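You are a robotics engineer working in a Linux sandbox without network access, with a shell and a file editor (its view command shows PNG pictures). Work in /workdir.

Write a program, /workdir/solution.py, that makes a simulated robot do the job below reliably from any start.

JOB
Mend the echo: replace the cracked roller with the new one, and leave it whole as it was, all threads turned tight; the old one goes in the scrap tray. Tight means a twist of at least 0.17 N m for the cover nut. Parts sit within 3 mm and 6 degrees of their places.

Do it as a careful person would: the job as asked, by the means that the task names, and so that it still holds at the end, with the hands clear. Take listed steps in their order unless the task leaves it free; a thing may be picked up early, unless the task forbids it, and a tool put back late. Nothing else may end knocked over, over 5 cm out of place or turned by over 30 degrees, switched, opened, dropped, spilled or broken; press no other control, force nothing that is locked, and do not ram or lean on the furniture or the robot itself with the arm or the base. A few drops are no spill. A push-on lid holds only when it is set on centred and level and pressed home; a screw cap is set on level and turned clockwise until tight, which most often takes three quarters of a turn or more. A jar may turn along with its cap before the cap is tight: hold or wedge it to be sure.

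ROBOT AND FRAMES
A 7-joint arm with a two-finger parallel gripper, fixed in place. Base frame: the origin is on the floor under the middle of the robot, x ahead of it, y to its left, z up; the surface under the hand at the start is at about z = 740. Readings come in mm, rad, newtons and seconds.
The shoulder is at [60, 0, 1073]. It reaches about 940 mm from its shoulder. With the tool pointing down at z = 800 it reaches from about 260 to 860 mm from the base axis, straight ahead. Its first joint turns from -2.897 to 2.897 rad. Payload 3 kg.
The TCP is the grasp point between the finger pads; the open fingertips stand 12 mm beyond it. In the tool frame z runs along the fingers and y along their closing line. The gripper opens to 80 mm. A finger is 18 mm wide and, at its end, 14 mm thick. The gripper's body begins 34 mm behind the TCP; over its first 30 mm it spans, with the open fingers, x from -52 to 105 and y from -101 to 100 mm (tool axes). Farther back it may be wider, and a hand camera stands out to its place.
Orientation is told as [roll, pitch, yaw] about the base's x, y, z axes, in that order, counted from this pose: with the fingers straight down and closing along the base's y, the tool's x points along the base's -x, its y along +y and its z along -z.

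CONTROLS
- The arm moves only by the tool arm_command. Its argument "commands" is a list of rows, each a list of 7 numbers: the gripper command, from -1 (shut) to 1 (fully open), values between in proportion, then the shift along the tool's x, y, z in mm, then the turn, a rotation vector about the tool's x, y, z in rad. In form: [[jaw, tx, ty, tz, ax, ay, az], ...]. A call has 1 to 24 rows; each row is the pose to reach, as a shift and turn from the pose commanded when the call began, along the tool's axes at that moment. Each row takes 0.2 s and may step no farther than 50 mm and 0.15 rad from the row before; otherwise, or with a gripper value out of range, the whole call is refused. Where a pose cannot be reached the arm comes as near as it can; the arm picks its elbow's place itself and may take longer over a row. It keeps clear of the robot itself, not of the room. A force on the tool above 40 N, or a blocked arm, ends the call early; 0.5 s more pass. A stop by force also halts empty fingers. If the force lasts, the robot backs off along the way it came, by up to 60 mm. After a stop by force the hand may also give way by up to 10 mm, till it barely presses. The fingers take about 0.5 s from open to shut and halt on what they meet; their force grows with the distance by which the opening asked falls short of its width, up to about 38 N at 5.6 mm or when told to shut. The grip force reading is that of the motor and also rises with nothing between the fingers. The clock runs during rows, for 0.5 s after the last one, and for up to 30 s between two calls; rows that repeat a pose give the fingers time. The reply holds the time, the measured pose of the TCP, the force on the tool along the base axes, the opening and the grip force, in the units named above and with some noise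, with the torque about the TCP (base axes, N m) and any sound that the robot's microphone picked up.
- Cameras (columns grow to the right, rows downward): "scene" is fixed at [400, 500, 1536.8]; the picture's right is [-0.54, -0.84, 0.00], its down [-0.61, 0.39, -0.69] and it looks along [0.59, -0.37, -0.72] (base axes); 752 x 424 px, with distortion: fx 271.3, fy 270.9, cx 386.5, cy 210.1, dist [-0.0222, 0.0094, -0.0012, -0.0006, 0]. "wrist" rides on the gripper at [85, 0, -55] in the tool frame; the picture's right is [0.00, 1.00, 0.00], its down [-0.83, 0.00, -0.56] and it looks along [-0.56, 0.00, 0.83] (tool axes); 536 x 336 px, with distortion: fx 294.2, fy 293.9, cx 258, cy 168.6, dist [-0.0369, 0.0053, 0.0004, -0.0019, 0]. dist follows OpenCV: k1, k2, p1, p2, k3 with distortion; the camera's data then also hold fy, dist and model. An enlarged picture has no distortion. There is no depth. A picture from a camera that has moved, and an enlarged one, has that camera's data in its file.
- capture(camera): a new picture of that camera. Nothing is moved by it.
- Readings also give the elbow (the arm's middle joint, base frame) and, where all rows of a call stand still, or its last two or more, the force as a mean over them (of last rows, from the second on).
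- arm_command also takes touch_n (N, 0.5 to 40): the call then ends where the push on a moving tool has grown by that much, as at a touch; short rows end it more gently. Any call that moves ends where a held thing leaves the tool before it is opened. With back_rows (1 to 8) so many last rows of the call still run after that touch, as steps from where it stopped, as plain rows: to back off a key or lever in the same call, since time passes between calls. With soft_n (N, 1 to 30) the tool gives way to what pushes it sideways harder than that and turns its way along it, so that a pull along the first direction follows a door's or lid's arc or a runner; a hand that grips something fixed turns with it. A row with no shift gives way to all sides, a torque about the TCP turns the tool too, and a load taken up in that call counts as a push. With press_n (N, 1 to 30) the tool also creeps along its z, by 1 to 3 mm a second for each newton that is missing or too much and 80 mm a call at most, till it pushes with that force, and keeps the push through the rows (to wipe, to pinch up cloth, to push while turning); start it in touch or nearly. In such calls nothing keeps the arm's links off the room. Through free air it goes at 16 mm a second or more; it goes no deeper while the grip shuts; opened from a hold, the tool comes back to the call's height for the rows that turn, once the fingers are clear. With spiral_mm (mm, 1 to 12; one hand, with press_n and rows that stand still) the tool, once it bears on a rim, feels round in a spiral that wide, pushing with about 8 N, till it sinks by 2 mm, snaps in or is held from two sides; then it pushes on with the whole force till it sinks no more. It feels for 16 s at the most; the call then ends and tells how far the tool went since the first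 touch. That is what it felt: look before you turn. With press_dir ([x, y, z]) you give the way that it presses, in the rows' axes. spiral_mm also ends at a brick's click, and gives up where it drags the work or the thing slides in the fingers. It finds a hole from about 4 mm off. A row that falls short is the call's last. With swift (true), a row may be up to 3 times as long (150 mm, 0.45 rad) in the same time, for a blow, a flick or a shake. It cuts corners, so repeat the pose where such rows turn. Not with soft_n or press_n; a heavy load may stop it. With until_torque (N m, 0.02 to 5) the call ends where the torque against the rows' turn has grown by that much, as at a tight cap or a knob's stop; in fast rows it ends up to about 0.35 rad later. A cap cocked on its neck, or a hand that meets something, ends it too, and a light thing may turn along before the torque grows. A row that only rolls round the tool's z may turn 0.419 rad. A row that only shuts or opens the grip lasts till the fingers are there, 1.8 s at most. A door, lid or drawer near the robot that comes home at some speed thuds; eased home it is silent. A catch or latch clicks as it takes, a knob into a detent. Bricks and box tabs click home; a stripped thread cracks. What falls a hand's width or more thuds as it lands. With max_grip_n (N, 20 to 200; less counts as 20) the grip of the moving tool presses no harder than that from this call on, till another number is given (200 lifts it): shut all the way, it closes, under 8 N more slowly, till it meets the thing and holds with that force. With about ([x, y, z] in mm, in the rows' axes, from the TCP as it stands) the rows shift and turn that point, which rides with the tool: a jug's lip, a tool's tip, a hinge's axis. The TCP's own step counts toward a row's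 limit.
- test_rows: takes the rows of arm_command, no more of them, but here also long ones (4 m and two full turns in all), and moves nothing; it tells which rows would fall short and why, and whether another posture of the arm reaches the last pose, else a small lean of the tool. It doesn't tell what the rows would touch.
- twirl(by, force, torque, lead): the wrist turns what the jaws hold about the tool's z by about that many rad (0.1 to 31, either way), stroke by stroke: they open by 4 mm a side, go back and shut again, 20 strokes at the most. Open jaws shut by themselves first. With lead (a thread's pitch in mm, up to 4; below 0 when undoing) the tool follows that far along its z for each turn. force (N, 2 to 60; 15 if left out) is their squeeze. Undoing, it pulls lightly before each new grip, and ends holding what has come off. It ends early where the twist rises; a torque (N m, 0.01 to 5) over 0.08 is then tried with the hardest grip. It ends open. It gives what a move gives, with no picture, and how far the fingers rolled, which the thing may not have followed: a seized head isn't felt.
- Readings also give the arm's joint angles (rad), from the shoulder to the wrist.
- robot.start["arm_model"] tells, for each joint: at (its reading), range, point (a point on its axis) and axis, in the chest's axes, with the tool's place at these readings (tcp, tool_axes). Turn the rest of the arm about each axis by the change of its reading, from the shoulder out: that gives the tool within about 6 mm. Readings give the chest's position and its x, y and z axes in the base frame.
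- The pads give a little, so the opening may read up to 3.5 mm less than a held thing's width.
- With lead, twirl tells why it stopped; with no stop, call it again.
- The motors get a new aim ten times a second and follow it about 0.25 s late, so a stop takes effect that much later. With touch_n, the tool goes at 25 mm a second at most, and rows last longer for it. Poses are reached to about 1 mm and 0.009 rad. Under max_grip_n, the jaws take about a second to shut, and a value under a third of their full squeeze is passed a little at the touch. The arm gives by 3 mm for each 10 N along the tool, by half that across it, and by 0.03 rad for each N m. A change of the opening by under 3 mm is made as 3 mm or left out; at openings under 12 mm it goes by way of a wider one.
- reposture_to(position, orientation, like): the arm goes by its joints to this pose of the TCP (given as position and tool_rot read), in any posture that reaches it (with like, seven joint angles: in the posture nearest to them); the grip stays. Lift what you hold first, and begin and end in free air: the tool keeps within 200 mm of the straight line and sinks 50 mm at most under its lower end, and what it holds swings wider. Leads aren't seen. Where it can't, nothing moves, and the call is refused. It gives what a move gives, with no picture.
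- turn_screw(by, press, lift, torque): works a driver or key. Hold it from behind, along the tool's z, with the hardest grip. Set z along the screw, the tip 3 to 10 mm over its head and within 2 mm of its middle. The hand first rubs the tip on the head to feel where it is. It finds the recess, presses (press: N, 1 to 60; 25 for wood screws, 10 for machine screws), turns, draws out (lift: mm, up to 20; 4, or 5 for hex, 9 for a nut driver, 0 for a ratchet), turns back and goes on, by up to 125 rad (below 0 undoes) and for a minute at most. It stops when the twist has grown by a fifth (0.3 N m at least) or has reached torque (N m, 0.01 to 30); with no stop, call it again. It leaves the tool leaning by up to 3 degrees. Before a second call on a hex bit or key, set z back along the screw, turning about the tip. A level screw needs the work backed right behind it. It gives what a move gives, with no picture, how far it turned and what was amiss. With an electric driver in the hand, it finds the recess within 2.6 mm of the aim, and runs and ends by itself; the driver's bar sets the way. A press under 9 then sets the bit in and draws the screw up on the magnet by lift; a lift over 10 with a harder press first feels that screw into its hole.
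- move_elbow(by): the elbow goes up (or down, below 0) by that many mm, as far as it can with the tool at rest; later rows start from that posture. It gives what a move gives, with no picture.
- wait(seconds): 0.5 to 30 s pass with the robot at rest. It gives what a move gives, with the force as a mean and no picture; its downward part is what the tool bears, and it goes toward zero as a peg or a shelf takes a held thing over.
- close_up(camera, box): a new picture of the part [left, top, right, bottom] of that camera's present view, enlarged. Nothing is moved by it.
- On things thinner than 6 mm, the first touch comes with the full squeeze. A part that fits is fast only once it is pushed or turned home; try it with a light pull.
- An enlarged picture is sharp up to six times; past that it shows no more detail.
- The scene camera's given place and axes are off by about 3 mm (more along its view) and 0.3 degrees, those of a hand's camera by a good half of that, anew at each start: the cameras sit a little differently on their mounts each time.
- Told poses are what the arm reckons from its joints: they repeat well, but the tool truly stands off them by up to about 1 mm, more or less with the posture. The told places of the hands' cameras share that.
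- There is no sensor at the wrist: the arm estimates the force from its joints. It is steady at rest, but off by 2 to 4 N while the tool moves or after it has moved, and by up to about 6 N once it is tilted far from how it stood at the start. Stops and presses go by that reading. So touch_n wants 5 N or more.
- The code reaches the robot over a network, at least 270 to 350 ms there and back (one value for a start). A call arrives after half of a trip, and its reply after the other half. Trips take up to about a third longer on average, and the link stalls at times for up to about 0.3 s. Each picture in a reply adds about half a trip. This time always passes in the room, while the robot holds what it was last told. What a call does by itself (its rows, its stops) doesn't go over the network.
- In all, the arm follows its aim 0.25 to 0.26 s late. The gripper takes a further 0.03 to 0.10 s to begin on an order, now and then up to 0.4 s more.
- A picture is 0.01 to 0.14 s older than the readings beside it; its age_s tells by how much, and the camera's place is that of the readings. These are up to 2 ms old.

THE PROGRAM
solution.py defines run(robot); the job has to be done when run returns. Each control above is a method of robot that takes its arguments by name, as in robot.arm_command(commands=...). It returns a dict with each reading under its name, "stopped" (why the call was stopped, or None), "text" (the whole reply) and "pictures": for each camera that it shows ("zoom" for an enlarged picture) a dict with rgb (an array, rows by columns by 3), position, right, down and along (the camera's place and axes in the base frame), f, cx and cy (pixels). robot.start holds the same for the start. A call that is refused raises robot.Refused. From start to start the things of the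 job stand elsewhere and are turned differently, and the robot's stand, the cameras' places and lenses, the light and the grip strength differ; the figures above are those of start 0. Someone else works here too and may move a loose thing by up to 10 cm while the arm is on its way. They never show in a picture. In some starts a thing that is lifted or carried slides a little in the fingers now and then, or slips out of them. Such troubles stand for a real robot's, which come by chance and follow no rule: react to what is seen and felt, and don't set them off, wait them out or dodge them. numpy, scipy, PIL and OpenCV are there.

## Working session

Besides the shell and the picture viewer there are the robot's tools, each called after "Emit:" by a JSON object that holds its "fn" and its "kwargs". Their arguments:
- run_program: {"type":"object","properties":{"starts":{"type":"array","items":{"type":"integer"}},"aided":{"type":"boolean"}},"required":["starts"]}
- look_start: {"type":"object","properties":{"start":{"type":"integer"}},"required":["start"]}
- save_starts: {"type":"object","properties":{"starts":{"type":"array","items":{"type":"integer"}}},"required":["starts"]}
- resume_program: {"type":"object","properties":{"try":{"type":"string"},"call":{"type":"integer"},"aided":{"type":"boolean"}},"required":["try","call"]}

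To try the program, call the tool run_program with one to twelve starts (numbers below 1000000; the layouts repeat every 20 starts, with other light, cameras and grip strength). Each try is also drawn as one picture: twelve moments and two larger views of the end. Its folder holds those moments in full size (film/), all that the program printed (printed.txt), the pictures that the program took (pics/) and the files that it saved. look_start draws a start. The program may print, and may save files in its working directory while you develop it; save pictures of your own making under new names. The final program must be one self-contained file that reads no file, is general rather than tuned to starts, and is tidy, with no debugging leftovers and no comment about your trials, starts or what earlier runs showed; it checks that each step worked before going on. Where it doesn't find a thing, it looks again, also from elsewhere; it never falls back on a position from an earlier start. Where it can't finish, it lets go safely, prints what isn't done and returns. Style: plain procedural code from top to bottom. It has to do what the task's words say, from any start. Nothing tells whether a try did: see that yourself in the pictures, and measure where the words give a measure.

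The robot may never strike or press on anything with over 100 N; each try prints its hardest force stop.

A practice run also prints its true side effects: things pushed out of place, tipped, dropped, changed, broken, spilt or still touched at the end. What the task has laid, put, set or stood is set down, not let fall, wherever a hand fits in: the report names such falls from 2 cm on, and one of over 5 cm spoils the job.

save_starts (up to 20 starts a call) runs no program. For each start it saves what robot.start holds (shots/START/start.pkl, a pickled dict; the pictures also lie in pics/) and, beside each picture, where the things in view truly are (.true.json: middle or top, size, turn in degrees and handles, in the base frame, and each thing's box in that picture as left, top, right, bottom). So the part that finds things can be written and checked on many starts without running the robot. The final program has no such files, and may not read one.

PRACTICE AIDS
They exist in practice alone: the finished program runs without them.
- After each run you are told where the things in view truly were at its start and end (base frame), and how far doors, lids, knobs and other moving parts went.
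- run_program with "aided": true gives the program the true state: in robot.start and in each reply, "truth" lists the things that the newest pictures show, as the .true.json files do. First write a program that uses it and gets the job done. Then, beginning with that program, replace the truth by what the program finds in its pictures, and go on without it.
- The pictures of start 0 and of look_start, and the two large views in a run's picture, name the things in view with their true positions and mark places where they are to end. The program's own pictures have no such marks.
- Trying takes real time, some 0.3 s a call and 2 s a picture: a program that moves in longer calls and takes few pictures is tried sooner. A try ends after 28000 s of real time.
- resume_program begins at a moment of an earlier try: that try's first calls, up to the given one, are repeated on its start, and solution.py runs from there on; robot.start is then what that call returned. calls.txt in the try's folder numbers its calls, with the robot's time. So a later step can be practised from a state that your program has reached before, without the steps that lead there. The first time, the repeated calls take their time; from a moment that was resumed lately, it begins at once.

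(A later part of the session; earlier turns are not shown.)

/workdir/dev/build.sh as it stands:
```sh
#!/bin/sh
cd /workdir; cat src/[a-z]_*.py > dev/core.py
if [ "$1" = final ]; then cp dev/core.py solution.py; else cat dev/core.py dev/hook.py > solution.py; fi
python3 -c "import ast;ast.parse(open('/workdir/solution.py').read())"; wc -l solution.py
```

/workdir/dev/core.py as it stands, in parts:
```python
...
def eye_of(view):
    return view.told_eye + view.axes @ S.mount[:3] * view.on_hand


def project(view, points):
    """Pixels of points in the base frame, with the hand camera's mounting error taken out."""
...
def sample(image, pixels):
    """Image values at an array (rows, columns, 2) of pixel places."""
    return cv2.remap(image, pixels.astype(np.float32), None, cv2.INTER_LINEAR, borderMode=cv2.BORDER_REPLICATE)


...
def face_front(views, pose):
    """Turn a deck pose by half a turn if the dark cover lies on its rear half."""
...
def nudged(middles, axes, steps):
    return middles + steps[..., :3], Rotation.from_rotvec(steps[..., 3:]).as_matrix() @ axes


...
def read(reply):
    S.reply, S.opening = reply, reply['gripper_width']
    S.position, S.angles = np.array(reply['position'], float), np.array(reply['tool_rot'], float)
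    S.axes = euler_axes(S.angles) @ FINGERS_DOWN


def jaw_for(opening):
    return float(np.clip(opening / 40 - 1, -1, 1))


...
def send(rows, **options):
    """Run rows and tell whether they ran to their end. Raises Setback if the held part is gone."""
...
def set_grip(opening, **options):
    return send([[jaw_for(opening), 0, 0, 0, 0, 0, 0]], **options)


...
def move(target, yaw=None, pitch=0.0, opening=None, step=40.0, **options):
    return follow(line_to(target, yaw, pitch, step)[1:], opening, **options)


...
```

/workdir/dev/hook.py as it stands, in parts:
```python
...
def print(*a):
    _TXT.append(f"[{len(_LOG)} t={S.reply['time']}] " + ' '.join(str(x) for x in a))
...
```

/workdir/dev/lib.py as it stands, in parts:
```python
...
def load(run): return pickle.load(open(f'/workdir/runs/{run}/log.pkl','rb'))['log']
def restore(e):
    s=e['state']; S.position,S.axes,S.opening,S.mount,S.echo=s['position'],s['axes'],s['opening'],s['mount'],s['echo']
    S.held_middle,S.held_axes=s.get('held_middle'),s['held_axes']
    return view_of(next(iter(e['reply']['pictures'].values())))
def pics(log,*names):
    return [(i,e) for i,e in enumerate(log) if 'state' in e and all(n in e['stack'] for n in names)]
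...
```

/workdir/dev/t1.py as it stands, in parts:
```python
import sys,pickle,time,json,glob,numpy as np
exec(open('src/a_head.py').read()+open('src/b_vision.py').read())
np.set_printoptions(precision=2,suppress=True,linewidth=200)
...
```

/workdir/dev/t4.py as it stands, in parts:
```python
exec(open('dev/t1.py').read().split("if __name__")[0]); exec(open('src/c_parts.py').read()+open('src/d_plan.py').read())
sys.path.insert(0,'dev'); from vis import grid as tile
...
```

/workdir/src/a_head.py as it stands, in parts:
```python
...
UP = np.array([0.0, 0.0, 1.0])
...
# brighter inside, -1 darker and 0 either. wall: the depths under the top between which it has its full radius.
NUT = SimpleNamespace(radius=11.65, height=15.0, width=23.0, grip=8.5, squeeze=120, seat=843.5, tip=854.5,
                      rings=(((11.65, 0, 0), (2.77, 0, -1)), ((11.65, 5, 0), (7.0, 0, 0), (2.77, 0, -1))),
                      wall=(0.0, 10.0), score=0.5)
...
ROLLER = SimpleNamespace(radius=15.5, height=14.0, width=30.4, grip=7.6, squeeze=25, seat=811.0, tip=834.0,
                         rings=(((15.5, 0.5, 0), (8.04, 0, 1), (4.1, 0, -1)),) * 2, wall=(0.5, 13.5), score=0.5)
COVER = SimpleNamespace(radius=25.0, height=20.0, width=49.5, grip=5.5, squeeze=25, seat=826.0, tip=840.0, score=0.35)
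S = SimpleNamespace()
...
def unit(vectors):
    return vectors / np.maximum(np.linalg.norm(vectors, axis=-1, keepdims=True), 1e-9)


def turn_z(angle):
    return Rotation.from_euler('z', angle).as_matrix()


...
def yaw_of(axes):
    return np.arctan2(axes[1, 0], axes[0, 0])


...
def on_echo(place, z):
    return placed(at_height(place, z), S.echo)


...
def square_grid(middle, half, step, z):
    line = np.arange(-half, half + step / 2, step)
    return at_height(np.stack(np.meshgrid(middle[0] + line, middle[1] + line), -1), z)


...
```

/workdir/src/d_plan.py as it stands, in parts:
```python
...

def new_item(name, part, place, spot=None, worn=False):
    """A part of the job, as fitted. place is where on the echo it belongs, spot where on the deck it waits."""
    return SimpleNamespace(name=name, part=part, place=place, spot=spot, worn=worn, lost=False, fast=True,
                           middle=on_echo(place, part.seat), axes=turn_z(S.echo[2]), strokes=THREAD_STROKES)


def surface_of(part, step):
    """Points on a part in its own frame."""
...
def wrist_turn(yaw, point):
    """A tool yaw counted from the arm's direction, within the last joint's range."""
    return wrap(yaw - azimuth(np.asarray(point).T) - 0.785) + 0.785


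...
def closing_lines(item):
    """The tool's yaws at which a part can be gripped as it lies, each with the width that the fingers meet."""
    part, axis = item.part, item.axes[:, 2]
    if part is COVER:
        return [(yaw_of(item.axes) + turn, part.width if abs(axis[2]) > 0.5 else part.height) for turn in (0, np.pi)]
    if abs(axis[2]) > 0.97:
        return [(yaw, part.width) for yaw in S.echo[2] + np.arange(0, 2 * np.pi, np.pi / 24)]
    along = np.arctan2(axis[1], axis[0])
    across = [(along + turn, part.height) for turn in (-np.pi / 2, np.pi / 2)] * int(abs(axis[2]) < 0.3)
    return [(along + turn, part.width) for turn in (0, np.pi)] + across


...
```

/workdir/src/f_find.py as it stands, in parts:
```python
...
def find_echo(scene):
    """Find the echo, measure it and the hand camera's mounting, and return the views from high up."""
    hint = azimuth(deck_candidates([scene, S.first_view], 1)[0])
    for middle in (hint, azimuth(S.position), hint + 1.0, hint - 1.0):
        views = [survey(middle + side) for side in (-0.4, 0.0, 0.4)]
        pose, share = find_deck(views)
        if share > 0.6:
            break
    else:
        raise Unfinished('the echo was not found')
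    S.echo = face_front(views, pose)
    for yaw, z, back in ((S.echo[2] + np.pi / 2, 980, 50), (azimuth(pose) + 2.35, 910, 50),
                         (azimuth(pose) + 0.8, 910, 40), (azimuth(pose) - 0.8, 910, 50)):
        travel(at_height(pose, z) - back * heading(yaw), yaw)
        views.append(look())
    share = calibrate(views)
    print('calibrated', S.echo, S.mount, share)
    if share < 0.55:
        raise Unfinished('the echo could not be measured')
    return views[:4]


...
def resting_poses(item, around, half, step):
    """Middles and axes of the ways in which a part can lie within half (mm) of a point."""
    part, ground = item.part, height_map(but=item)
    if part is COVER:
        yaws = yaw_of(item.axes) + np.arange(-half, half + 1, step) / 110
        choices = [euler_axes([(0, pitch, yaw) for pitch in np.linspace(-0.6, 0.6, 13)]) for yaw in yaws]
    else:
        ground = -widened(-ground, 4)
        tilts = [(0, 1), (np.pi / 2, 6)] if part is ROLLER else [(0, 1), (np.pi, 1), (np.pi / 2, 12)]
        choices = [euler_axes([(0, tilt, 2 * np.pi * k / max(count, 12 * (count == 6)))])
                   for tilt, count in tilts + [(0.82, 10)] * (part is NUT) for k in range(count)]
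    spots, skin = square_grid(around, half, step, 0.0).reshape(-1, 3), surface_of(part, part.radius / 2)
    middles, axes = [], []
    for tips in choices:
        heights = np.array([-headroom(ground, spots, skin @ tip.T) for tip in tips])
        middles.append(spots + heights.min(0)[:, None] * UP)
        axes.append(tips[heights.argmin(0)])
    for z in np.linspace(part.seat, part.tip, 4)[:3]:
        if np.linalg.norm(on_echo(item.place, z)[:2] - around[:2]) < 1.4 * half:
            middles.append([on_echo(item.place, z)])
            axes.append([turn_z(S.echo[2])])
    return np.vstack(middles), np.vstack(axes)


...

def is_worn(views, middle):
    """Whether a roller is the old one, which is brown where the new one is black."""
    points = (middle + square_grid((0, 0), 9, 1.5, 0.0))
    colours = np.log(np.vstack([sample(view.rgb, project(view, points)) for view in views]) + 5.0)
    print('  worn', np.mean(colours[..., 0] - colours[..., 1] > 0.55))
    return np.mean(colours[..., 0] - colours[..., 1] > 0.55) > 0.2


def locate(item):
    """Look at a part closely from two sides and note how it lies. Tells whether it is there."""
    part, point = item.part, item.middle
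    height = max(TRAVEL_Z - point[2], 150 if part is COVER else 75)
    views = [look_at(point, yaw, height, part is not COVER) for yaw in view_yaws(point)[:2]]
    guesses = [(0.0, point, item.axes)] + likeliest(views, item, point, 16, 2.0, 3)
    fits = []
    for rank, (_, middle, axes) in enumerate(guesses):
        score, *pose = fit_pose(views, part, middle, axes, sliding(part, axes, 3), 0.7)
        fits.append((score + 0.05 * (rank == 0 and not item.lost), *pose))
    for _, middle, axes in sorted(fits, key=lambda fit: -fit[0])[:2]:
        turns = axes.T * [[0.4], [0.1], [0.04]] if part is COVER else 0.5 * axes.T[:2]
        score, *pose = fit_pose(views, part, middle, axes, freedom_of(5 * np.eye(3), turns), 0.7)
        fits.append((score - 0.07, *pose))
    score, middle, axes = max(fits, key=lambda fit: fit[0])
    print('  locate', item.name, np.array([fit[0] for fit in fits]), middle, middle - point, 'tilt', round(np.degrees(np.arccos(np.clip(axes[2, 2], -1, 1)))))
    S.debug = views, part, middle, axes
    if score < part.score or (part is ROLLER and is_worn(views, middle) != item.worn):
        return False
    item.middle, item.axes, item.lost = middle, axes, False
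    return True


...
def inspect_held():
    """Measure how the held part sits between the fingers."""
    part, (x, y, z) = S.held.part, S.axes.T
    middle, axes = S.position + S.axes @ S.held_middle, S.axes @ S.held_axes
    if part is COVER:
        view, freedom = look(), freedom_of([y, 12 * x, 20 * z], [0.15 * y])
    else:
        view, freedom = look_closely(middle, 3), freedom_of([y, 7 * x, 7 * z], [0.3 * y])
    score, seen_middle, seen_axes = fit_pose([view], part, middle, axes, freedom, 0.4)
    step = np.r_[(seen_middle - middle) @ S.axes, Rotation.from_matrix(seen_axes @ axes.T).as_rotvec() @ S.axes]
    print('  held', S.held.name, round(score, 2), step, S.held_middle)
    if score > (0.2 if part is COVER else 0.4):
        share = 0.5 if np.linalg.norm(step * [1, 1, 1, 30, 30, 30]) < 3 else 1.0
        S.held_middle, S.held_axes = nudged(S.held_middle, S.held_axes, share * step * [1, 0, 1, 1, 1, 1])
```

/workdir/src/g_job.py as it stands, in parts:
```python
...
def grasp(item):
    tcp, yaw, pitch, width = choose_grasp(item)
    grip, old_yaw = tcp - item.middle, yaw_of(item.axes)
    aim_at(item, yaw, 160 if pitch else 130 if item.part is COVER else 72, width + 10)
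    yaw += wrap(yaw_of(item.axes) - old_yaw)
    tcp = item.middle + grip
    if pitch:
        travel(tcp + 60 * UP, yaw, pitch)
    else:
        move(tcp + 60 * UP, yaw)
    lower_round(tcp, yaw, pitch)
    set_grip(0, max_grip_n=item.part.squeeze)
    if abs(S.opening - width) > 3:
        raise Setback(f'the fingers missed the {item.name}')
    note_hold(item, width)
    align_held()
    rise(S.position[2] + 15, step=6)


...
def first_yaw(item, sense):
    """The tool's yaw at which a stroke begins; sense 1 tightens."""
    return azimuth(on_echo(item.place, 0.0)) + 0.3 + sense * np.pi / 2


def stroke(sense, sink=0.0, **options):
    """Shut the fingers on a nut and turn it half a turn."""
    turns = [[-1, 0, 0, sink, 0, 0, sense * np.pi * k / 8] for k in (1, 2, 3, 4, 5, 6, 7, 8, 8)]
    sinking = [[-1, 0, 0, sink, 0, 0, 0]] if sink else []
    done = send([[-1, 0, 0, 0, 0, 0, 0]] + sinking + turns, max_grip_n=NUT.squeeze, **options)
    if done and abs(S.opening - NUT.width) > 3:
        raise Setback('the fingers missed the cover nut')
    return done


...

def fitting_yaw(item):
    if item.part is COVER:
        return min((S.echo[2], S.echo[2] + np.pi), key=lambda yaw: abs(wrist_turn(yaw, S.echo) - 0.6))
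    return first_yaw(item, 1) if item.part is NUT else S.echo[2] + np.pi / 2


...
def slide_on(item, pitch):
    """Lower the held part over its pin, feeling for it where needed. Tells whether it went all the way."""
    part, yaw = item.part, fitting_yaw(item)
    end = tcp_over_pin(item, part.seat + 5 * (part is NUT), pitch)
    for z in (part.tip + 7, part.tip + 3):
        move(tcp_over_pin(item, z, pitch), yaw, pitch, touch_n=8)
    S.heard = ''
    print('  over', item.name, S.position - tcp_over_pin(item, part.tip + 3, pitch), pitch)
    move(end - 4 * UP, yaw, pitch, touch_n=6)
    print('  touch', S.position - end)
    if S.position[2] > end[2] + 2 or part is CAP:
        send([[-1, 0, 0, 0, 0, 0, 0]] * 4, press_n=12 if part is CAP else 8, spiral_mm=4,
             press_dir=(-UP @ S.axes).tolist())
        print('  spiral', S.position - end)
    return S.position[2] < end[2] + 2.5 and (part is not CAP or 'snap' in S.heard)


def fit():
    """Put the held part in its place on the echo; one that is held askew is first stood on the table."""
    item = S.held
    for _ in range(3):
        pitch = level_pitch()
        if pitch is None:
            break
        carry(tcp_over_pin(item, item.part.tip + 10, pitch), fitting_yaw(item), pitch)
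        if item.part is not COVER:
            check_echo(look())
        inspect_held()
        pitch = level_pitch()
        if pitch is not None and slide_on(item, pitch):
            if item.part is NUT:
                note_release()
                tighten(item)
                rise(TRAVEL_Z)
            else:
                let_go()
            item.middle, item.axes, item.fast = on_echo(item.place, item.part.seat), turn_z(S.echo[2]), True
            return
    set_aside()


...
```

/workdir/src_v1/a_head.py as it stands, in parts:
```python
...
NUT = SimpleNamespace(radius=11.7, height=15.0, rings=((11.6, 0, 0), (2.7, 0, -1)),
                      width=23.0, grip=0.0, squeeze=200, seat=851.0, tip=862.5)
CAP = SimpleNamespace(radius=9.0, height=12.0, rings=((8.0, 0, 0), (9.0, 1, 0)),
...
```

Emit:
{"fn": "run_program", "kwargs": {"starts": [40,42], "aided": true}}

```text
start 40: the program ran to its end; ended at 917 s after 410 calls; force stops 0; side effects: none; picture: runs/018_start40/film.png
truly, at the start (base frame, mm): tape echo middle [600.0, 324.0, 794.0], turned -20.0 degrees; new roller middle [575.0, 16.0, 747.0], turned 74.0 degrees; head cover middle [593.0, 305.0, 826.0], turned -20.0 degrees; cover nut middle [501.0, 338.0, 844.0], turned -20.0 degrees; cover nut middle [685.0, 272.0, 844.0], turned -20.0 degrees; scrap tray top [728.0, 113.0, 744.0], turned -87.0 degrees; caddy middle [293.0, 434.0, 766.0], turned -45.0 degrees; head cleaner bottle middle [269.0, 643.0, 780.0], turned -45.0 degrees; duster middle [127.0, 630.0, 756.0], its own corners [[36.0, 703.0, 742.0], [56.0, 598.0, 741.0], [134.0, 506.0, 741.0], [180.0, 674.0, 741.0]], 29% lying open; swab tube middle [187.0, 732.0, 780.0], turned -45.0 degrees
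truly, at the end (base frame, mm): tape echo middle [599.0, 323.0, 794.0], turned -20.0 degrees; new roller middle [627.0, 293.0, 811.0], turned 119.0 degrees; head cover middle [592.0, 305.0, 826.0], turned -20.0 degrees; cover nut middle [500.0, 337.0, 844.0], turned -28.0 degrees; cover nut middle [685.0, 271.0, 844.0], turned -25.0 degrees; cracked roller middle [732.0, 117.0, 751.0], turned 47.0 degrees; scrap tray top [728.0, 113.0, 744.0], turned -87.0 degrees; scrap tray middle [728.0, 113.0, 753.0], turned -87.0 degrees
[407 t=913.1] The new roller is in, the echo is closed and the cracked roller is in the scrap tray.

start 42: the program ran to its end; ended at 968 s after 437 calls; force stops 2, the hardest at 40 N; side effects: none; picture: runs/018_start42/film.png
truly, at the start (base frame, mm): tape echo middle [621.0, 154.0, 794.0], turned -44.0 degrees; new roller middle [504.0, 99.0, 747.0], turned -32.0 degrees; head cover middle [607.0, 140.0, 826.0], turned -44.0 degrees; cover nut middle [537.0, 209.0, 844.0], turned -44.0 degrees; cover nut middle [677.0, 72.0, 844.0], turned -44.0 degrees; scrap tray top [799.0, 28.0, 744.0], turned -45.0 degrees; caddy middle [293.0, 363.0, 766.0], turned -45.0 degrees
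truly, at the end (base frame, mm): tape echo middle [620.0, 155.0, 794.0], turned -44.0 degrees; head cover middle [607.0, 141.0, 826.0], turned 136.0 degrees; cover nut middle [677.0, 73.0, 844.0], turned 112.0 degrees; cracked roller middle [802.0, 31.0, 751.0], turned 61.0 degrees; scrap tray top [800.0, 28.0, 744.0], turned -45.0 degrees; scrap tray middle [800.0, 28.0, 753.0], turned -45.0 degrees; echo leaflet middle [854.0, 318.0, 873.0], turned -35.0 degrees
[434 t=964.0] The new roller is in, the echo is closed and the cracked roller is in the scrap tray.
```

```bash
cd /workdir; cut -c1-190 runs/018_start42/log.txt | grep -v "  echo"
```

```text
[14 t=27.9] calibrated [624.37 158.6   -0.77] [-0.88  1.43 -1.1   0.    0.   -0.  ] 0.8956675508399646
[14 t=27.9] roller 0.81303429902151 [504.37  98.6  747.  ]
[18 t=39.5]   locate cover nut [0.82 0.77 0.4  0.43 0.75 0.75] [536.83 209.05 843.5 ] [0.13 0.03 0.  ] tilt 0
[20 t=47.0]   aim cover nut 0.82 [0.16 0.02 0.  ]
[58 t=133.8]   carry cover nut [874 874 874 874 874 874 870 870 863 863 863 863 845]
[61 t=141.9]   set down cover nut [ 0.31  0.16 -0.03]
[67 t=149.8]   locate cover nut [0.74 0.69 0.39 0.38 0.64 0.64] [611.31 211.3  809.53] [0.64 1.04 0.  ] tilt 0
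[71 t=162.6]   locate cover nut [0.79 0.74 0.38 0.36 0.68 0.69] [677.16  72.57 843.5 ] [-0.01  0.25  0.  ] tilt 0
[73 t=170.6]   aim cover nut 0.75 [ 0.17 -0.09  0.  ]
[115 t=267.6]   carry cover nut [875 875 875 875 875 864 864 864 864 864 859]
[118 t=275.7]   set down cover nut [-0.27 -0.15 -0.73]
[124 t=283.6]   locate cover nut [0.73 0.68 0.46 0.36 0.66 0.66] [680.7  143.14 809.54] [0.   0.16 0.  ] tilt 1
[129 t=297.2]   locate head cover [0.78 0.73 0.48 0.42 0.67 0.67] [606.9  140.93 826.  ] [-0.03  0.25  0.  ] tilt 0
[129 t=297.2]   grasp head cover 2.1 5.5 -1.03 0.0 49.5
[131 t=307.1]   aim head cover 0.8 [ 0.41 -0.26  0.  ]
[136 t=316.2]   place head cover 19.8 [574.18 -82.58 755.4 ] -0.63 -0.0 -0.0
[136 t=316.2]   carry head cover [867 883 883 883 883 865 847 838 838 828 828 828 815 797 779 776]
[139 t=325.0]   set down head cover [ 0.42  0.58 -0.5 ]
[145 t=334.7]   locate head cover [0.66 0.61 0.44 0.38 0.57 0.57] [575.7  -82.62 750.  ] [ 0.99 -0.49  0.  ] tilt 0
[149 t=350.9]   locate roller cap [0.85 0.8  0.49 0.35 0.73 0.73] [632.97 115.8  825.  ] [0.24 0.23 0.  ] tilt 0
[149 t=350.9]   grasp roller cap 3.1 9.0 0.47 0.0 17.0
[152 t=360.7]   aim roller cap 0.75 [-0.    0.32  0.  ]
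[158 t=369.1]    !! bring>grasp>rise>move>follow>send None pop [633.2, 115.6, 849.2] 
[158 t=370.6]   carry roller cap [853 853 853 846 843]
[161 t=376.7]   set down roller cap [ 0.58 -0.26  0.4 ]
[167 t=384.6]   locate roller cap [0.83 0.78 0.49 0.38 0.73 0.73] [646.75 175.44 808.  ] [-0.18  0.16  0.  ] tilt 0
[171 t=396.7]   locate cracked roller [0.88 0.83 0.29 0.31 0.78 0.78] [632.82 116.17 811.  ] [0.08 0.6  0.  ] tilt 0
[171 t=396.7]   worn 0.3609467455621302
[174 t=406.2]   tray namespace(pose=array([801.34,  31.31,   0.79]), area=11178.0, whole=True) [807.74  26.38   0.79]
[174 t=406.2]   grasp cracked roller 9.2 7.6 0.6 0.0 30.4
[177 t=410.5]   aim cracked roller 0.82 [-0.09 -0.26  0.  ]
[183 t=419.7]   place cracked roller 7.0 [802.11  30.87 759.3 ] 2.58 -0.0 -0.0
[183 t=419.7]   carry cracked roller [853 870 870 873 873 873 873 873 870 858 840 824 824 818 800 796]
[186 t=429.0]   set down cracked roller [-0.21 -0.07  0.  ]
[193 t=440.2]   locate cracked roller [0.81 0.76 0.32 0.23 0.7  0.7 ] [801.74  31.53 751.  ] [0.63 0.25 0.  ] tilt 0
[193 t=440.2]   worn 0.3757396449704142
[196 t=450.4]   tray namespace(pose=array([801.28,  31.27,   0.79]), area=11052.0, whole=True) [801.34  31.31   0.79]
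[200 t=457.5]   locate new roller [0.97 0.92 0.32 0.3  0.86 0.86] [503.93  99.77 747.  ] [-0.44  1.18  0.  ] tilt 0
[200 t=457.5]   worn 0.10946745562130178
[200 t=457.5]   grasp new roller 47.9 12.1 0.45 -0.32 30.4
[202 t=466.5]   aim new roller 0.96 [0.25 0.13 0.  ]
[208 t=477.4]   place new roller 5.9 [455.88  35.14 759.4 ] 0.96 -0.33 -0.33
[208 t=477.4]   carry new roller [816 816 805 805 805 805 805]
[211 t=486.6]   set down new roller [-0.58  0.56  0.2 ]
[218 t=495.9]   locate new roller [1.   0.95 0.29 0.29 0.89 0.89] [454.08  36.58 747.  ] [-1.52  0.34  0.  ] tilt 0
[218 t=495.9]   worn 0.08875739644970414
[218 t=495.9]   grasp new roller 0.1 7.6 0.44 0.0 30.4
[221 t=505.8]   aim new roller 0.96 [-0.02  0.03  0.  ]
[226 t=514.9]   carry new roller [769 769 781 799 817 817 817 827 827 827 834 852 852 852]
[229 t=518.7]   held new roller 0.87 [ 0.45  0.66 -0.47 -0.   -0.   -0.  ] [-0.11  0.    7.1 ]
[231 t=522.4]   over new roller [-0.13  0.04 -0.47] 0.0
[232 t=522.4]    !! bring>fit>slide_on>move>follow>send stopped in row 1: the force on the tool passed its limit at 40 N (the readings are from after the stop); the c None [633.3, 115.6, 817
[232 t=524.6]   touch [ 0.67 -0.26 -0.07]
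[238 t=532.3]   locate new roller [0.94 0.89 0.3  0.33 0.83 0.83] [633.11 115.74 811.  ] [ 0.55 -0.04  0.  ] tilt 0
[238 t=532.3]   worn 0.008875739644970414
[242 t=545.4]   locate roller cap [0.83 0.78 0.49 0.39 0.72 0.72] [646.92 175.56 808.  ] [0.17 0.12 0.  ] tilt 0
[242 t=545.4]   grasp roller cap 10.4 9.0 0.11 0.0 17.0
[245 t=554.2]   aim roller cap 0.76 [-0.23  0.26  0.  ]
[250 t=563.5]   carry roller cap [843 846 853 853 853]
[253 t=565.5]   held roller cap 0.72 [ 0.92  0.37 -1.59  0.    0.   -0.  ] [ 0.27 -0.    9.4 ]
[255 t=569.3]   over roller cap [0.47 0.38 0.39] 0.0
[256 t=569.3]    !! bring>fit>slide_on>move>follow>send stopped in row 1: the force on the tool changed by as much as was asked; the commanded pose now lies on the ro snap [633.4, 115.8, 833
[256 t=571.0]   touch [ 0.27 -0.42 -0.11]
[257 t=571.0]    !! bring>fit>slide_on>send stopped in row 4: it sank and bears again, or is held from two sides; the commanded pose is now the measured o None [633.4, 115.9, 833.6] 
[257 t=577.6]   spiral [ 0.27 -0.32 -0.01]
[263 t=585.1]   locate roller cap [0.94 0.89 0.56 0.32 0.82 0.82] [632.73 115.71 825.  ] [0.11 0.01 0.  ] tilt 0
[267 t=597.4]   locate head cover [0.66 0.62 0.45 0.48 0.56 0.56] [575.78 -82.62 750.  ] [0.07 0.   0.  ] tilt 0
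[267 t=597.4]   grasp head cover 1.5 5.5 -0.63 0.0 49.5
[270 t=608.8]   aim head cover 0.62 [-0.15  0.02  0.  ]
[275 t=618.0]   carry head cover [776 776 780 792 810 828 838 838 845 863 863 863 867 867 867 867 867 867 867 867 867 868 884 884 884 884]
[278 t=625.4]   held head cover 0.35 [-0.53  0.14  0.78 -0.    0.    0.  ] [-0.5   0.    5.29]
[280 t=629.7]   over head cover [-0.05  0.24  0.92] 0.0
[281 t=631.7]   touch [ 0.25 -0.46  0.02]
[288 t=642.0]   locate head cover [0.75 0.7  0.47 0.5  0.65 0.65] [607.25 140.97 826.  ] [0.34 0.08 0.  ] tilt 0
[292 t=658.0]   locate cover nut [0.75 0.7  0.42 0.39 0.63 0.63] [611.37 211.03 809.53] [ 0.05 -0.27  0.  ] tilt 0
[292 t=658.0]   grasp cover nut 9.3 8.5 0.43 0.0 23.0
[295 t=668.1]   aim cover nut 0.7 [-0.16  0.12  0.  ]
[300 t=676.7]   carry cover nut [845 863 863 863 863 870 870 874 874 874 874 874 874]
[303 t=680.3]   held cover nut 0.68 [ 1.78  0.5  -1.15  0.    0.01  0.  ] [0.05 0.   8.27]
[305 t=684.0]   over cover nut [ 0.26  0.7  -0.6 ] 0.0
[306 t=685.5]   touch [-0.24 -0.4   0.6 ]
[343 t=771.7]    !! bring>fit>tighten>stroke>send stopped in row 4: the torque grew by the amount asked; the commanded pose is now the measured one None [535.8, 208.2, 852.2] 
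[343 t=773.4]   stop 1 0.3819999999999997
[346 t=775.9]    !! bring>fit>tighten>stroke>send stopped in row 2: the torque grew by the amount asked; the commanded pose is now the measured one None [536.4, 208.0, 851.4] 
[346 t=777.5]   stop 2 0.0030000000000001137
[349 t=780.0]    !! bring>fit>tighten>stroke>send stopped in row 1: the force on the tool passed its limit at 40 N (the readings are from after the stop); the c None [536.1, 208.4, 851.4] 
[349 t=781.1]   stop 2 0.0
[352 t=783.4]    !! bring>fit>tighten>stroke>send stopped in row 2: the torque grew by the amount asked; the commanded pose is now the measured one None [536.2, 208.7, 851.2] 
[352 t=784.9]   stop 3 -0.0019999999999997797
[359 t=794.9]   locate cover nut [0.85 0.8  0.43 0.42 0.74 0.74] [535.95 210.06 843.5 ] [-1.    0.87  0.  ] tilt 0
[363 t=806.8]   locate cover nut [0.75 0.7  0.44 0.34 0.66 0.65] [679.69 144.51 809.54] [-1.01  1.37  0.  ] tilt 1
[363 t=806.8]   grasp cover nut 9.3 8.5 0.44 0.0 23.0
[366 t=816.4]   aim cover nut 0.64 [ 0.29 -0.04  0.  ]
[371 t=825.0]   carry cover nut [845 863 863 863 863 863 863 874 874 874 874 874]
[374 t=828.5]   held cover nut 0.78 [ 1.09 -0.06 -1.1   0.    0.01  0.  ] [-0.33  0.    8.26]
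[376 t=832.1]   over cover nut [ 0.23 -0.89 -0.  ] 0.0
[377 t=833.7]   touch [-0.07  0.11  0.6 ]
[414 t=920.3]    !! bring>fit>tighten>stroke>send stopped in row 3: the torque grew by the amount asked; the commanded pose is now the measured one None [676.1, 72.7, 851.5] 
[414 t=922.0]   stop 1 0.29400000000000004
[417 t=924.5]    !! bring>fit>tighten>stroke>send stopped in row 3: the torque grew by the amount asked; the commanded pose is now the measured one None [676.3, 73.3, 851.4] 
[417 t=926.0]   stop 2 0.006000000000000227
[420 t=928.5]    !! bring>fit>tighten>stroke>send stopped in row 4: the torque grew by the amount asked; the commanded pose is now the measured one None [676.5, 72.9, 851.4] 
[420 t=930.1]   stop 3 0.28800000000000026
[427 t=940.4]   locate cover nut [0.79 0.74 0.44 0.37 0.69 0.69] [677.26  73.39 843.5 ] [0.8 0.4 0. ] tilt 0
[431 t=953.4]   locate cracked roller [0.82 0.76 0.34 0.23 0.7  0.71] [801.85  31.69 751.  ] [0.11 0.16 0.  ] tilt 0
[431 t=953.4]   worn 0.39349112426035504
[434 t=964.0]   tray namespace(pose=array([802.31,  32.31,   0.79]), area=11268.0, whole=True) [801.28  31.27   0.79]
[434 t=964.0] The new roller is in, the echo is closed and the cracked roller is in the scrap tray.
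```

```bash
cd /workdir; ls -l --time-style=full-iso runs/018_start40 runs/018_start40/pics | awk '{print $7,$9}' | sed -n '2,14p;40p;80p;120p;150p'; grep -E "held|40 N|carry|spiral|Trying" runs/018_start40/log.txt | cut -c1-160; nproc; uptime
```

```text
 
00:00:00.000000000 calls.txt
13:31:03.952458610 film
00:00:00.000000000 film.png
13:30:37.980457660 log.pkl
13:30:37.946043170 log.txt
13:30:35.856344425 pics
13:30:37.980457660 printed.txt
13:14:58.552182743 solution.py
 
 
 
00:00:00.000000000 000_scene.json
00:00:00.000000000 086_zoom.json
00:00:00.000000000 203_zoom.json
00:00:00.000000000 282_zoom.json
00:00:00.000000000 384_zoom.json
[58 t=138.0]   carry cover nut [874 874 874 874 874 870 870 870 863 863 863 845]
[111 t=263.6]   carry cover nut [874 874 874 874 874 863 863 863 863 845]
[132 t=312.0]   carry head cover [867 867 867 867 867 849 838 838 838 821 803 785 779]
[154 t=363.8]   carry roller cap [853 853 853 853 853 850 850 843 843 840 840]
[179 t=414.9]   carry cracked roller [853 870 870 870 852 834 828 828 828 810 792 792 792 789]
[203 t=467.9]   carry new roller [769 769 769 769 783 785 785 785 785 785 791 809 827 827 827 834 852 852 852]
[206 t=472.8]   held new roller 0.88 [-0.22  1.18 -1.01 -0.   -0.    0.  ] [-0.25  0.    7.3 ]
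[227 t=518.6]   carry roller cap [840 845 852 852 852]
[230 t=520.7]   held roller cap 0.76 [ 1.    0.52 -1.35 -0.    0.01  0.  ] [-0.3   0.    8.36]
[234 t=526.1]    !! bring>fit>slide_on>send stopped in row 4: it sank and bears again, or is held from two sides; the commanded pose is now the measured o None 
[234 t=532.2]   spiral [ 0.49 -0.92  0.02]
[252 t=572.0]   carry head cover [779 785 803 821 838 838 838 849 867 867 867 867 867]
[254 t=575.7]   held head cover 0.34 [-0.38  0.36 -0.34 -0.   -0.   -0.  ] [-0.3  0.   5.2]
[276 t=628.0]   carry cover nut [845 863 863 863 863 870 870 874 874 874 874 874 874]
[279 t=631.7]   held cover nut 0.77 [-0.04  0.35 -0.27  0.    0.01 -0.  ] [-0.07 -0.    8.01]
[344 t=776.0]   carry cover nut [845 863 863 863 863 863 874 874 874 874 874 874]
[347 t=779.5]   held cover nut 0.8 [-0.46  0.78  0.2   0.   -0.   -0.  ] [-0.18 -0.    8.37]
2
 13:33:14 up  2:33,  0 users,  load average: 0.09, 0.20, 0.25
```

```bash
cd /workdir; cat > dev/sub.py <<'E'
def sub(f,a,b):
    f='/workdir/'+f
    s=open(f).read(); assert s.count(a)==1,(f,a,s.count(a)); open(f,'w').write(s.replace(a,b))
E
python3 - <<'E'
exec(open('dev/sub.py').read())
sub('src/g_job.py','''def fitting_yaw(item):
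    if item.part is COVER:
        return min((S.echo[2], S.echo[2] + np.pi), key=lambda yaw: abs(wrist_turn(yaw, S.echo) - 0.6))
    return first_yaw(item, 1) if item.part is NUT else S.echo[2] + np.pi / 2
''','''def fitting_yaw(item):
    if item.part is COVER:
        return yaw_of(seated_axes())
    return first_yaw(item, 1) if item.part is NUT else S.echo[2] + np.pi / 2
''')
sub('src/g_job.py','on_echo(item.place, item.part.seat), turn_z(S.echo[2]), True','on_echo(item.place, item.part.seat), seated_axes(), True')
sub('src/d_plan.py','''def new_item(''','''def seated_axes():
    """The axes of a fitted part. The cover's x points the way in which the hand faces while it holds it."""
    return turn_z(S.echo[2] + S.cover_side)


def new_item(''')
sub('src/d_plan.py','axes=turn_z(S.echo[2]), strokes','axes=seated_axes(), strokes')
sub('src/f_find.py','axes.append([turn_z(S.echo[2])])','axes.append([seated_axes()])')
sub('src/f_find.py','''    S.echo = face_front(views, pose)
''','''    S.echo = face_front(views, pose)
    S.cover_side = min((0.0, np.pi), key=lambda side: abs(wrist_turn(S.echo[2] + side, S.echo) - 0.6))
''')
sub('src/d_plan.py','''        return [(yaw_of(item.axes) + turn, part.width if abs(axis[2]) > 0.5 else part.height) for turn in (0, np.pi)]
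''','''        return [(yaw_of(item.axes), part.width)]
''')
sub('src/g_job.py','''    move(end - 4 * UP, yaw, pitch, touch_n=6)
''','''    if move(end + 4 * UP, yaw, pitch, touch_n=6):
        move(end - 4 * UP, yaw, pitch, step=1.5, touch_n=6)
''')
sub('src/g_job.py','''    sinking = [[-1, 0, 0, sink, 0, 0, 0]] if sink else []
    done = send([[-1, 0, 0, 0, 0, 0, 0]] + sinking + turns, max_grip_n=NUT.squeeze, **options)
''','''    shutting = [[jaw_for(NUT.width - 2), 0, 0, 0, 0, 0, 0], [-1, 0, 0, sink, 0, 0, 0]]
    done = send(shutting + turns, max_grip_n=NUT.squeeze, **options)
''')
sub('src/a_head.py','squeeze=120','squeeze=200')
sub('src/g_job.py','''    set_grip(0, max_grip_n=item.part.squeeze)
''','''    send([[jaw, 0, 0, 0, 0, 0, 0] for jaw in (jaw_for(width - 2), -1)], max_grip_n=item.part.squeeze)
''')
sub('src/f_find.py','''    points = (middle + square_grid((0, 0), 9, 1.5, 0.0))
    colours = np.log(np.vstack([sample(view.rgb, project(view, points)) for view in views]) + 5.0)
    print('  worn', np.mean(colours[..., 0] - colours[..., 1] > 0.55))
    return np.mean(colours[..., 0] - colours[..., 1] > 0.55) > 0.2
''','''    points = middle + 0.85 * surface_of(ROLLER, 2.0)[None] @ axes.T
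    colours = np.log(np.hstack([sample(view.rgb, project(view, points)) for view in views]) + 5.0)
    print('  worn', np.median(colours[..., 0] - colours[..., 1]))
    return np.median(colours[..., 0] - colours[..., 1]) > 0.38
''')
sub('src/f_find.py','def is_worn(views, middle):','def is_worn(views, middle, axes):')
sub('src/f_find.py','is_worn(views, middle) !=','is_worn(views, middle, axes) !=')
sub('src/f_find.py','''    print('  held', S.held.name, round(score, 2), step, S.held_middle)
    if score > (0.2 if part is COVER else 0.4):
        share = 0.5 if np.linalg.norm(step * [1, 1, 1, 30, 30, 30]) < 3 else 1.0
        S.held_middle, S.held_axes = nudged(S.held_middle, S.held_axes, share * step * [1, 0, 1, 1, 1, 1])
''','''    step[1] = 0.0
    sight = np.r_[unit((middle - eye_of(view)) @ S.axes), 0, 0, 0]
    across = step - (step @ sight) * sight
    print('  held', S.held.name, round(score, 2), step, 'along', round(step @ sight, 1), 'across', across[[0, 2]])
    if score > (0.2 if part is COVER else 0.4):
        has_slid = np.linalg.norm(across * [1, 1, 1, 20, 20, 20]) > 1.5 or abs(step @ sight) > 3.5
        S.held_middle, S.held_axes = nudged(S.held_middle, S.held_axes, step if has_slid else across / 2)
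''')
sub('src/f_find.py','''    S.debug = views, part, middle, axes
''','')
E
cat > dev/t15.py <<'E'
exec(open('/workdir/dev/lib.py').read())
for run in sys.argv[1:]:
    log=load(run); out=[]
    for i,e in pics(log):
        if e['name']!='close_up' or 'locate' not in e['stack']: continue
        v=restore(e)
        for t in e['reply'].get('truth',[]):
            if 'roller' in t['name'] and 'cap' not in t['name'] and 'centre' in t and np.linalg.norm(np.array(t['centre'])[:2]-v.position[:2])<60:
                m=np.array(t['centre'],float); p=project(v,m)
                if abs(p-(268,168)).max()>40 : continue
                points = m + 0.85 * surface_of(ROLLER, 2.0)[None]
                c=np.log(sample(v.rgb,project(v,points))+5.0); out.append(f"{t['name'][:3]} {np.median(c[...,0]-c[...,1]):.2f}")
    print(out)
E
dev/build.sh; python3 dev/t15.py 018_start40 018_start42
```

```text
1361 solution.py
['cra 0.23', 'cra 0.17', 'cra 0.61', 'cra 0.33', 'cra 0.48', 'cra 0.66', 'new 0.17', 'new 0.15', 'new 0.15', 'new 0.21', 'new 0.15', 'new 0.13', 'cra 0.48', 'cra 0.66']
['cra 0.28', 'cra 0.18', 'cra 0.52', 'cra 0.53', 'cra 0.35', 'cra 0.66', 'new 0.16', 'new 0.15', 'new 0.16', 'new 0.15', 'new 0.19', 'new 0.17', 'new 0.16', 'new 0.12', 'cra 0.35', 'cra 0.66']
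```

```bash
cd /workdir; python3 - <<'E'
exec(open('dev/sub.py').read())
sub('src/f_find.py','''def is_worn(views, middle, axes):
    """Whether a roller is the old one, which is brown where the new one is black."""
''','''def is_other_roller(views, item, middle, axes):
    """Whether a roller is plainly not the one sought: the old one is brown where the new one is black."""
''')
sub('src/f_find.py','''    print('  worn', np.median(colours[..., 0] - colours[..., 1]))
    return np.median(colours[..., 0] - colours[..., 1]) > 0.38
''','''    redness = np.median(colours[..., 0] - colours[..., 1])
    print('  worn', round(redness, 2))
    return redness < 0.22 if item.worn else redness > 0.42
''')
sub('src/f_find.py','is_worn(views, middle, axes) != item.worn','is_other_roller(views, item, middle, axes)')
E
dev/build.sh
```

```text
1362 solution.py
```

Emit:
{"fn": "run_program", "kwargs": {"starts": [44,46,47,49,50,51,23], "aided": true}}

```text
start 44: the program ran to its end; ended at 1076 s after 467 calls; force stops 0; side effects: none; picture: runs/019_start44/film.png
truly, at the start (base frame, mm): tape echo middle [585.0, 65.0, 794.0], turned -52.0 degrees; new roller middle [657.0, 274.0, 747.0], turned -77.0 degrees; head cover middle [570.0, 53.0, 826.0], turned -52.0 degrees; cover nut middle [509.0, 130.0, 844.0], turned -52.0 degrees; cover nut middle [630.0, -24.0, 844.0], turned -52.0 degrees; scrap tray top [749.0, 196.0, 744.0], turned 141.0 degrees
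truly, at the end (base frame, mm): tape echo middle [583.0, 64.0, 794.0], turned -52.0 degrees; head cover middle [568.0, 51.0, 826.0], turned -52.0 degrees; cover nut middle [507.0, 129.0, 844.0], turned -78.0 degrees; cover nut middle [629.0, -25.0, 844.0], turned -91.0 degrees; cracked roller middle [750.0, 200.0, 751.0], turned -54.0 degrees; scrap tray top [749.0, 196.0, 744.0], turned 141.0 degrees; scrap tray middle [749.0, 196.0, 753.0], turned 141.0 degrees; echo leaflet middle [885.0, 403.0, 873.0], turned -48.0 degrees
[464 t=1071.5] The new roller is in, the echo is closed and the cracked roller is in the scrap tray.

start 46: the program ran to its end; ended at 920 s after 415 calls; force stops 0; side effects: none; picture: runs/019_start46/film.png
truly, at the start (base frame, mm): tape echo middle [536.0, 388.0, 794.0], turned -1.0 degrees; new roller middle [564.0, 141.0, 747.0], turned -152.0 degrees; head cover middle [535.0, 369.0, 826.0], turned -1.0 degrees; cover nut middle [437.0, 371.0, 844.0], turned -1.0 degrees; cover nut middle [633.0, 367.0, 844.0], turned -1.0 degrees; scrap tray top [693.0, 205.0, 744.0], turned -45.0 degrees
truly, at the end (base frame, mm): tape echo middle [535.0, 387.0, 794.0], turned -1.0 degrees; new roller middle [571.0, 367.0, 811.0], turned -100.0 degrees; head cover middle [534.0, 367.0, 826.0], turned -1.0 degrees; cover nut middle [437.0, 369.0, 844.0], turned -10.0 degrees; cover nut middle [633.0, 366.0, 844.0], turned -16.0 degrees; cracked roller middle [694.0, 209.0, 751.0], turned 0.0 degrees; scrap tray top [693.0, 205.0, 744.0], turned -45.0 degrees; scrap tray middle [693.0, 205.0, 753.0], turned -45.0 degrees
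[412 t=916.3] The new roller is in, the echo is closed and the cracked roller is in the scrap tray.

start 47: the program ran to its end; ended at 968 s after 425 calls; force stops 0; side effects: none; picture: runs/019_start47/film.png
truly, at the start (base frame, mm): tape echo middle [461.0, 182.0, 794.0], turned -42.0 degrees; new roller middle [331.0, 336.0, 747.0], turned -138.0 degrees; head cover middle [448.0, 168.0, 826.0], turned -42.0 degrees; cover nut middle [375.0, 233.0, 844.0], turned -42.0 degrees; cover nut middle [521.0, 102.0, 844.0], turned -42.0 degrees; scrap tray top [533.0, 371.0, 744.0], turned 173.0 degrees; caddy middle [222.0, 505.0, 766.0], turned -45.0 degrees; scrap tray middle [533.0, 371.0, 753.0], turned 173.0 degrees
truly, at the end (base frame, mm): tape echo middle [460.0, 182.0, 794.0], turned -42.0 degrees; head cover middle [448.0, 168.0, 826.0], turned -42.0 degrees; cover nut middle [374.0, 233.0, 844.0], turned 82.0 degrees; cracked roller middle [534.0, 375.0, 751.0], turned 128.0 degrees; scrap tray top [533.0, 371.0, 744.0], turned 173.0 degrees; scrap tray middle [533.0, 371.0, 753.0], turned 173.0 degrees; echo leaflet middle [775.0, 487.0, 873.0], turned -51.0 degrees; caddy middle [222.0, 505.0, 766.0], turned -45.0 degrees
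[422 t=964.3] The new roller is in, the echo is closed and the cracked roller is in the scrap tray.

start 49: the program ran to its end; ended at 979 s after 440 calls; force stops 0; side effects: none; picture: runs/019_start49/film.png
truly, at the start (base frame, mm): tape echo middle [525.0, 142.0, 794.0], turned -42.0 degrees; new roller middle [617.0, 290.0, 747.0], turned 86.0 degrees; head cover middle [512.0, 128.0, 826.0], turned -42.0 degrees; cover nut middle [439.0, 193.0, 844.0], turned -42.0 degrees; cover nut middle [585.0, 63.0, 844.0], turned -42.0 degrees; scrap tray top [522.0, 387.0, 744.0], turned 138.0 degrees; scrap tray middle [522.0, 387.0, 753.0], turned 138.0 degrees
truly, at the end (base frame, mm): tape echo middle [524.0, 142.0, 794.0], turned -42.0 degrees; head cover middle [512.0, 127.0, 826.0], turned -42.0 degrees; cover nut middle [438.0, 193.0, 844.0], turned -67.0 degrees; cracked roller middle [527.0, 397.0, 751.0], turned -27.0 degrees; scrap tray top [522.0, 388.0, 744.0], turned 138.0 degrees; scrap tray middle [522.0, 388.0, 753.0], turned 138.0 degrees; echo leaflet middle [786.0, 512.0, 873.0], turned -46.0 degrees; caddy middle [222.0, 505.0, 766.0], turned -45.0 degrees
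[437 t=974.6] The new roller is in, the echo is closed and the cracked roller is in the scrap tray.

start 50: the program ran to its end; ended at 1152 s after 516 calls; force stops 0; side effects: none; picture: runs/019_start50/film.png
truly, at the start (base frame, mm): tape echo middle [545.0, 135.0, 794.0], turned -24.0 degrees; new roller middle [442.0, 293.0, 747.0], turned -52.0 degrees; head cover middle [537.0, 117.0, 826.0], turned -24.0 degrees; cover nut middle [447.0, 157.0, 844.0], turned -24.0 degrees; cover nut middle [626.0, 78.0, 844.0], turned -24.0 degrees; scrap tray top [799.0, 28.0, 744.0], turned -45.0 degrees
truly, at the end (base frame, mm): tape echo middle [544.0, 135.0, 794.0], turned -24.0 degrees; new roller middle [533.0, 313.0, 747.0], turned -133.0 degrees; head cover middle [569.0, -90.0, 750.0], turned 135.0 degrees; roller cap middle [561.0, 164.0, 808.0], turned 59.0 degrees; cover nut middle [516.0, 184.0, 809.0], turned 82.0 degrees; cover nut middle [606.0, 145.0, 809.0], turned -68.0 degrees; caddy middle [293.0, 363.0, 766.0], turned -45.0 degrees; echo leaflet middle [817.0, 288.0, 873.0], turned -41.0 degrees; caddy leaflet middle [526.0, 696.0, 873.0], turned -45.0 degrees; head cleaner bottle middle [269.0, 573.0, 780.0], turned -45.0 degrees
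[513 t=1147.9] Not done: the new roller could not be put in its place

start 51: the program ran to its end; ended at 1179 s after 522 calls; force stops 0; side effects: none; picture: runs/019_start51/film.png
truly, at the start (base frame, mm): tape echo middle [490.0, 226.0, 794.0], turned -42.0 degrees; new roller middle [370.0, 405.0, 747.0], turned 34.0 degrees; head cover middle [477.0, 211.0, 826.0], turned -42.0 degrees; cover nut middle [405.0, 277.0, 844.0], turned -42.0 degrees; cover nut middle [550.0, 146.0, 844.0], turned -42.0 degrees; scrap tray top [693.0, 134.0, 744.0], turned -45.0 degrees
truly, at the end (base frame, mm): tape echo middle [489.0, 224.0, 794.0], turned -42.0 degrees; head cover middle [476.0, 209.0, 826.0], turned -42.0 degrees; cover nut middle [403.0, 275.0, 844.0], turned 179.0 degrees; cover nut middle [548.0, 143.0, 844.0], turned -78.0 degrees; cracked roller middle [699.0, 135.0, 751.0], turned 30.0 degrees; scrap tray top [693.0, 134.0, 744.0], turned -45.0 degrees; scrap tray middle [693.0, 134.0, 753.0], turned -45.0 degrees; echo leaflet middle [715.0, 430.0, 873.0], turned -57.0 degrees
[519 t=1175.1] The new roller is in, the echo is closed and the cracked roller is in the scrap tray.

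start 23: the program ran to its end; ended at 985 s after 428 calls; force stops 0; side effects: none; picture: runs/019_start23/film.png
truly, at the start (base frame, mm): tape echo middle [528.0, 130.0, 794.0], turned -52.0 degrees; new roller middle [676.0, 237.0, 747.0], turned 88.0 degrees; head cover middle [512.0, 118.0, 826.0], turned -52.0 degrees; cover nut middle [452.0, 195.0, 844.0], turned -52.0 degrees; cover nut middle [573.0, 41.0, 844.0], turned -52.0 degrees; scrap tray top [799.0, 99.0, 744.0], turned -45.0 degrees
truly, at the end (base frame, mm): tape echo middle [527.0, 129.0, 794.0], turned -52.0 degrees; head cover middle [512.0, 118.0, 826.0], turned -52.0 degrees; cover nut middle [451.0, 194.0, 844.0], turned 82.0 degrees; cover nut middle [573.0, 40.0, 844.0], turned 87.0 degrees; cracked roller middle [800.0, 104.0, 751.0], turned -90.0 degrees; scrap tray top [800.0, 99.0, 744.0], turned -45.0 degrees; scrap tray middle [800.0, 99.0, 753.0], turned -45.0 degrees; echo leaflet middle [821.0, 387.0, 873.0], turned -40.0 degrees
[425 t=980.8] The new roller is in, the echo is closed and the cracked roller is in the scrap tray.
```

```bash
cd /workdir; for s in 44 46 47 49 50 51 23; do echo "== $s"; grep -E "Trying|search" runs/019_start$s/log.txt | cut -c1-250 | head -9; done; echo; grep -A22 "locate new roller" runs/019_start50/log.txt | head -30 | cut -c1-200
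```

```text
== 44
[207 t=488.6] Trying again: the new roller is not where it was
[223 t=529.3]   search new roller [655.75 274.03 740.  ] [(np.float64(0.82), array([563., 262., 747.]), np.float64(1.0)), (np.float64(0.44), array([752., 202., 765.]), np.float64(1.0)), (np.float64(0.42), array([752., 241., 760.]), np.float64(0.0)), 
== 46
== 47
== 49
== 50
== 51
[63 t=145.1] Trying again: the cover nut slipped out of the fingers
[76 t=169.1]   search cover nut [449.23 279.15 802.  ] [(np.float64(0.73), array([437., 279., 844.]), np.float64(1.0)), (np.float64(0.57), array([566., 303., 754.]), np.float64(0.7)), (np.float64(0.54), array([377., 399., 763.]), np.float64(0.7)), (n
[228 t=533.6] Trying again: the new roller is not where it was
[244 t=572.0]   search new roller [370.13 404.87 740.  ] [(np.float64(0.75), array([424., 453., 747.]), np.float64(1.0)), (np.float64(0.38), array([295., 462., 756.]), np.float64(0.0)), (np.float64(0.36), array([274., 483., 756.]), np.float64(0.0)), 
[421 t=946.5] Trying again: the cover nut slipped out of the fingers
[434 t=970.1]   search cover nut [548.74 214.81 802.  ] [(np.float64(0.69), array([645., 158., 754.]), np.float64(0.7)), (np.float64(0.66), array([627., 137., 757.]), np.float64(0.7)), (np.float64(0.64), array([549., 215., 810.]), np.float64(1.0)), (
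== 23

[200 t=477.1]   locate new roller [0.98 0.93 0.35 0.32 0.86 0.87] [442.1  294.06 747.  ] [0.23 0.55 0.  ] tilt 0
[200 t=477.1]   worn 0.18
[200 t=477.1]   grasp new roller 32.6 9.1 1.81 0.6 30.4
[202 t=488.2]   aim new roller 0.89 [-0.14  0.14  0.  ]
[209 t=500.9]   place new roller 5.5 [522.38 310.28 756.49] 0.19 0.6 0.6
[209 t=500.9]   carry new roller [818 818 814 810 804 816 834 852 853 853 853 844 826 808]
[212 t=512.0]   set down new roller [ 0.42 -0.38 -1.09]
[220 t=523.4]   locate new roller [1.   0.95 0.36 0.32 0.88 0.88] [522.21 309.73 747.89] [-0.43 -0.02  0.  ] tilt 0
[220 t=523.4]   worn 0.18
[220 t=523.4]   grasp new roller 32.0 9.1 0.3 0.6 30.4
[222 t=531.7]   aim new roller 0.96 [-0.15 -0.1   0.  ]
[229 t=544.8]   place new roller 2.2 [538.16 309.66 756.49] 0.21 0.6 0.6
[229 t=544.8]   carry new roller [829 829]
[232 t=554.0]   set down new roller [ 0.34 -0.76  0.21]
[240 t=565.7]   locate new roller [1.   0.96 0.36 0.31 0.89 0.89] [538.45 309.68 747.37] [-0.11  0.78  0.  ] tilt 0
[240 t=565.7]   worn 0.18
[240 t=565.7]   grasp new roller 32.1 9.1 0.18 0.6 30.4
[242 t=573.8]   aim new roller 0.96 [0.13 0.19 0.  ]
[249 t=586.4]   place new roller 1.6 [539.33 309.83 756.93] 0.21 0.6 0.6
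[249 t=586.4]   carry new roller [829 829]
[252 t=595.8]   set down new roller [-0.23 -0.33  0.47]
[260 t=607.2]   locate new roller [1.   0.95 0.36 0.3  0.89 0.89] [538.61 310.03 747.  ] [-0.3   0.64  0.  ] tilt 0
[260 t=607.2]   worn 0.18
[260 t=607.2]   grasp new roller 32.1 9.1 0.18 0.6 30.4
[262 t=615.1]   aim new roller 0.97 [-0.24 -0.09  0.  ]
[269 t=628.2]   place new roller 1.7 [538.64 309.44 756.48] 0.21 0.6 0.6
[269 t=628.2]   carry new roller [829 829]
[272 t=637.8]   set down new roller [-0.14  0.26 -0.28]
[280 t=649.5]   locate new roller [1.   0.96 0.36 0.32 0.89 0.89] [538.6  310.18 747.18] [0.1  0.53 0.  ] tilt 0
[280 t=649.5]   worn 0.19
```

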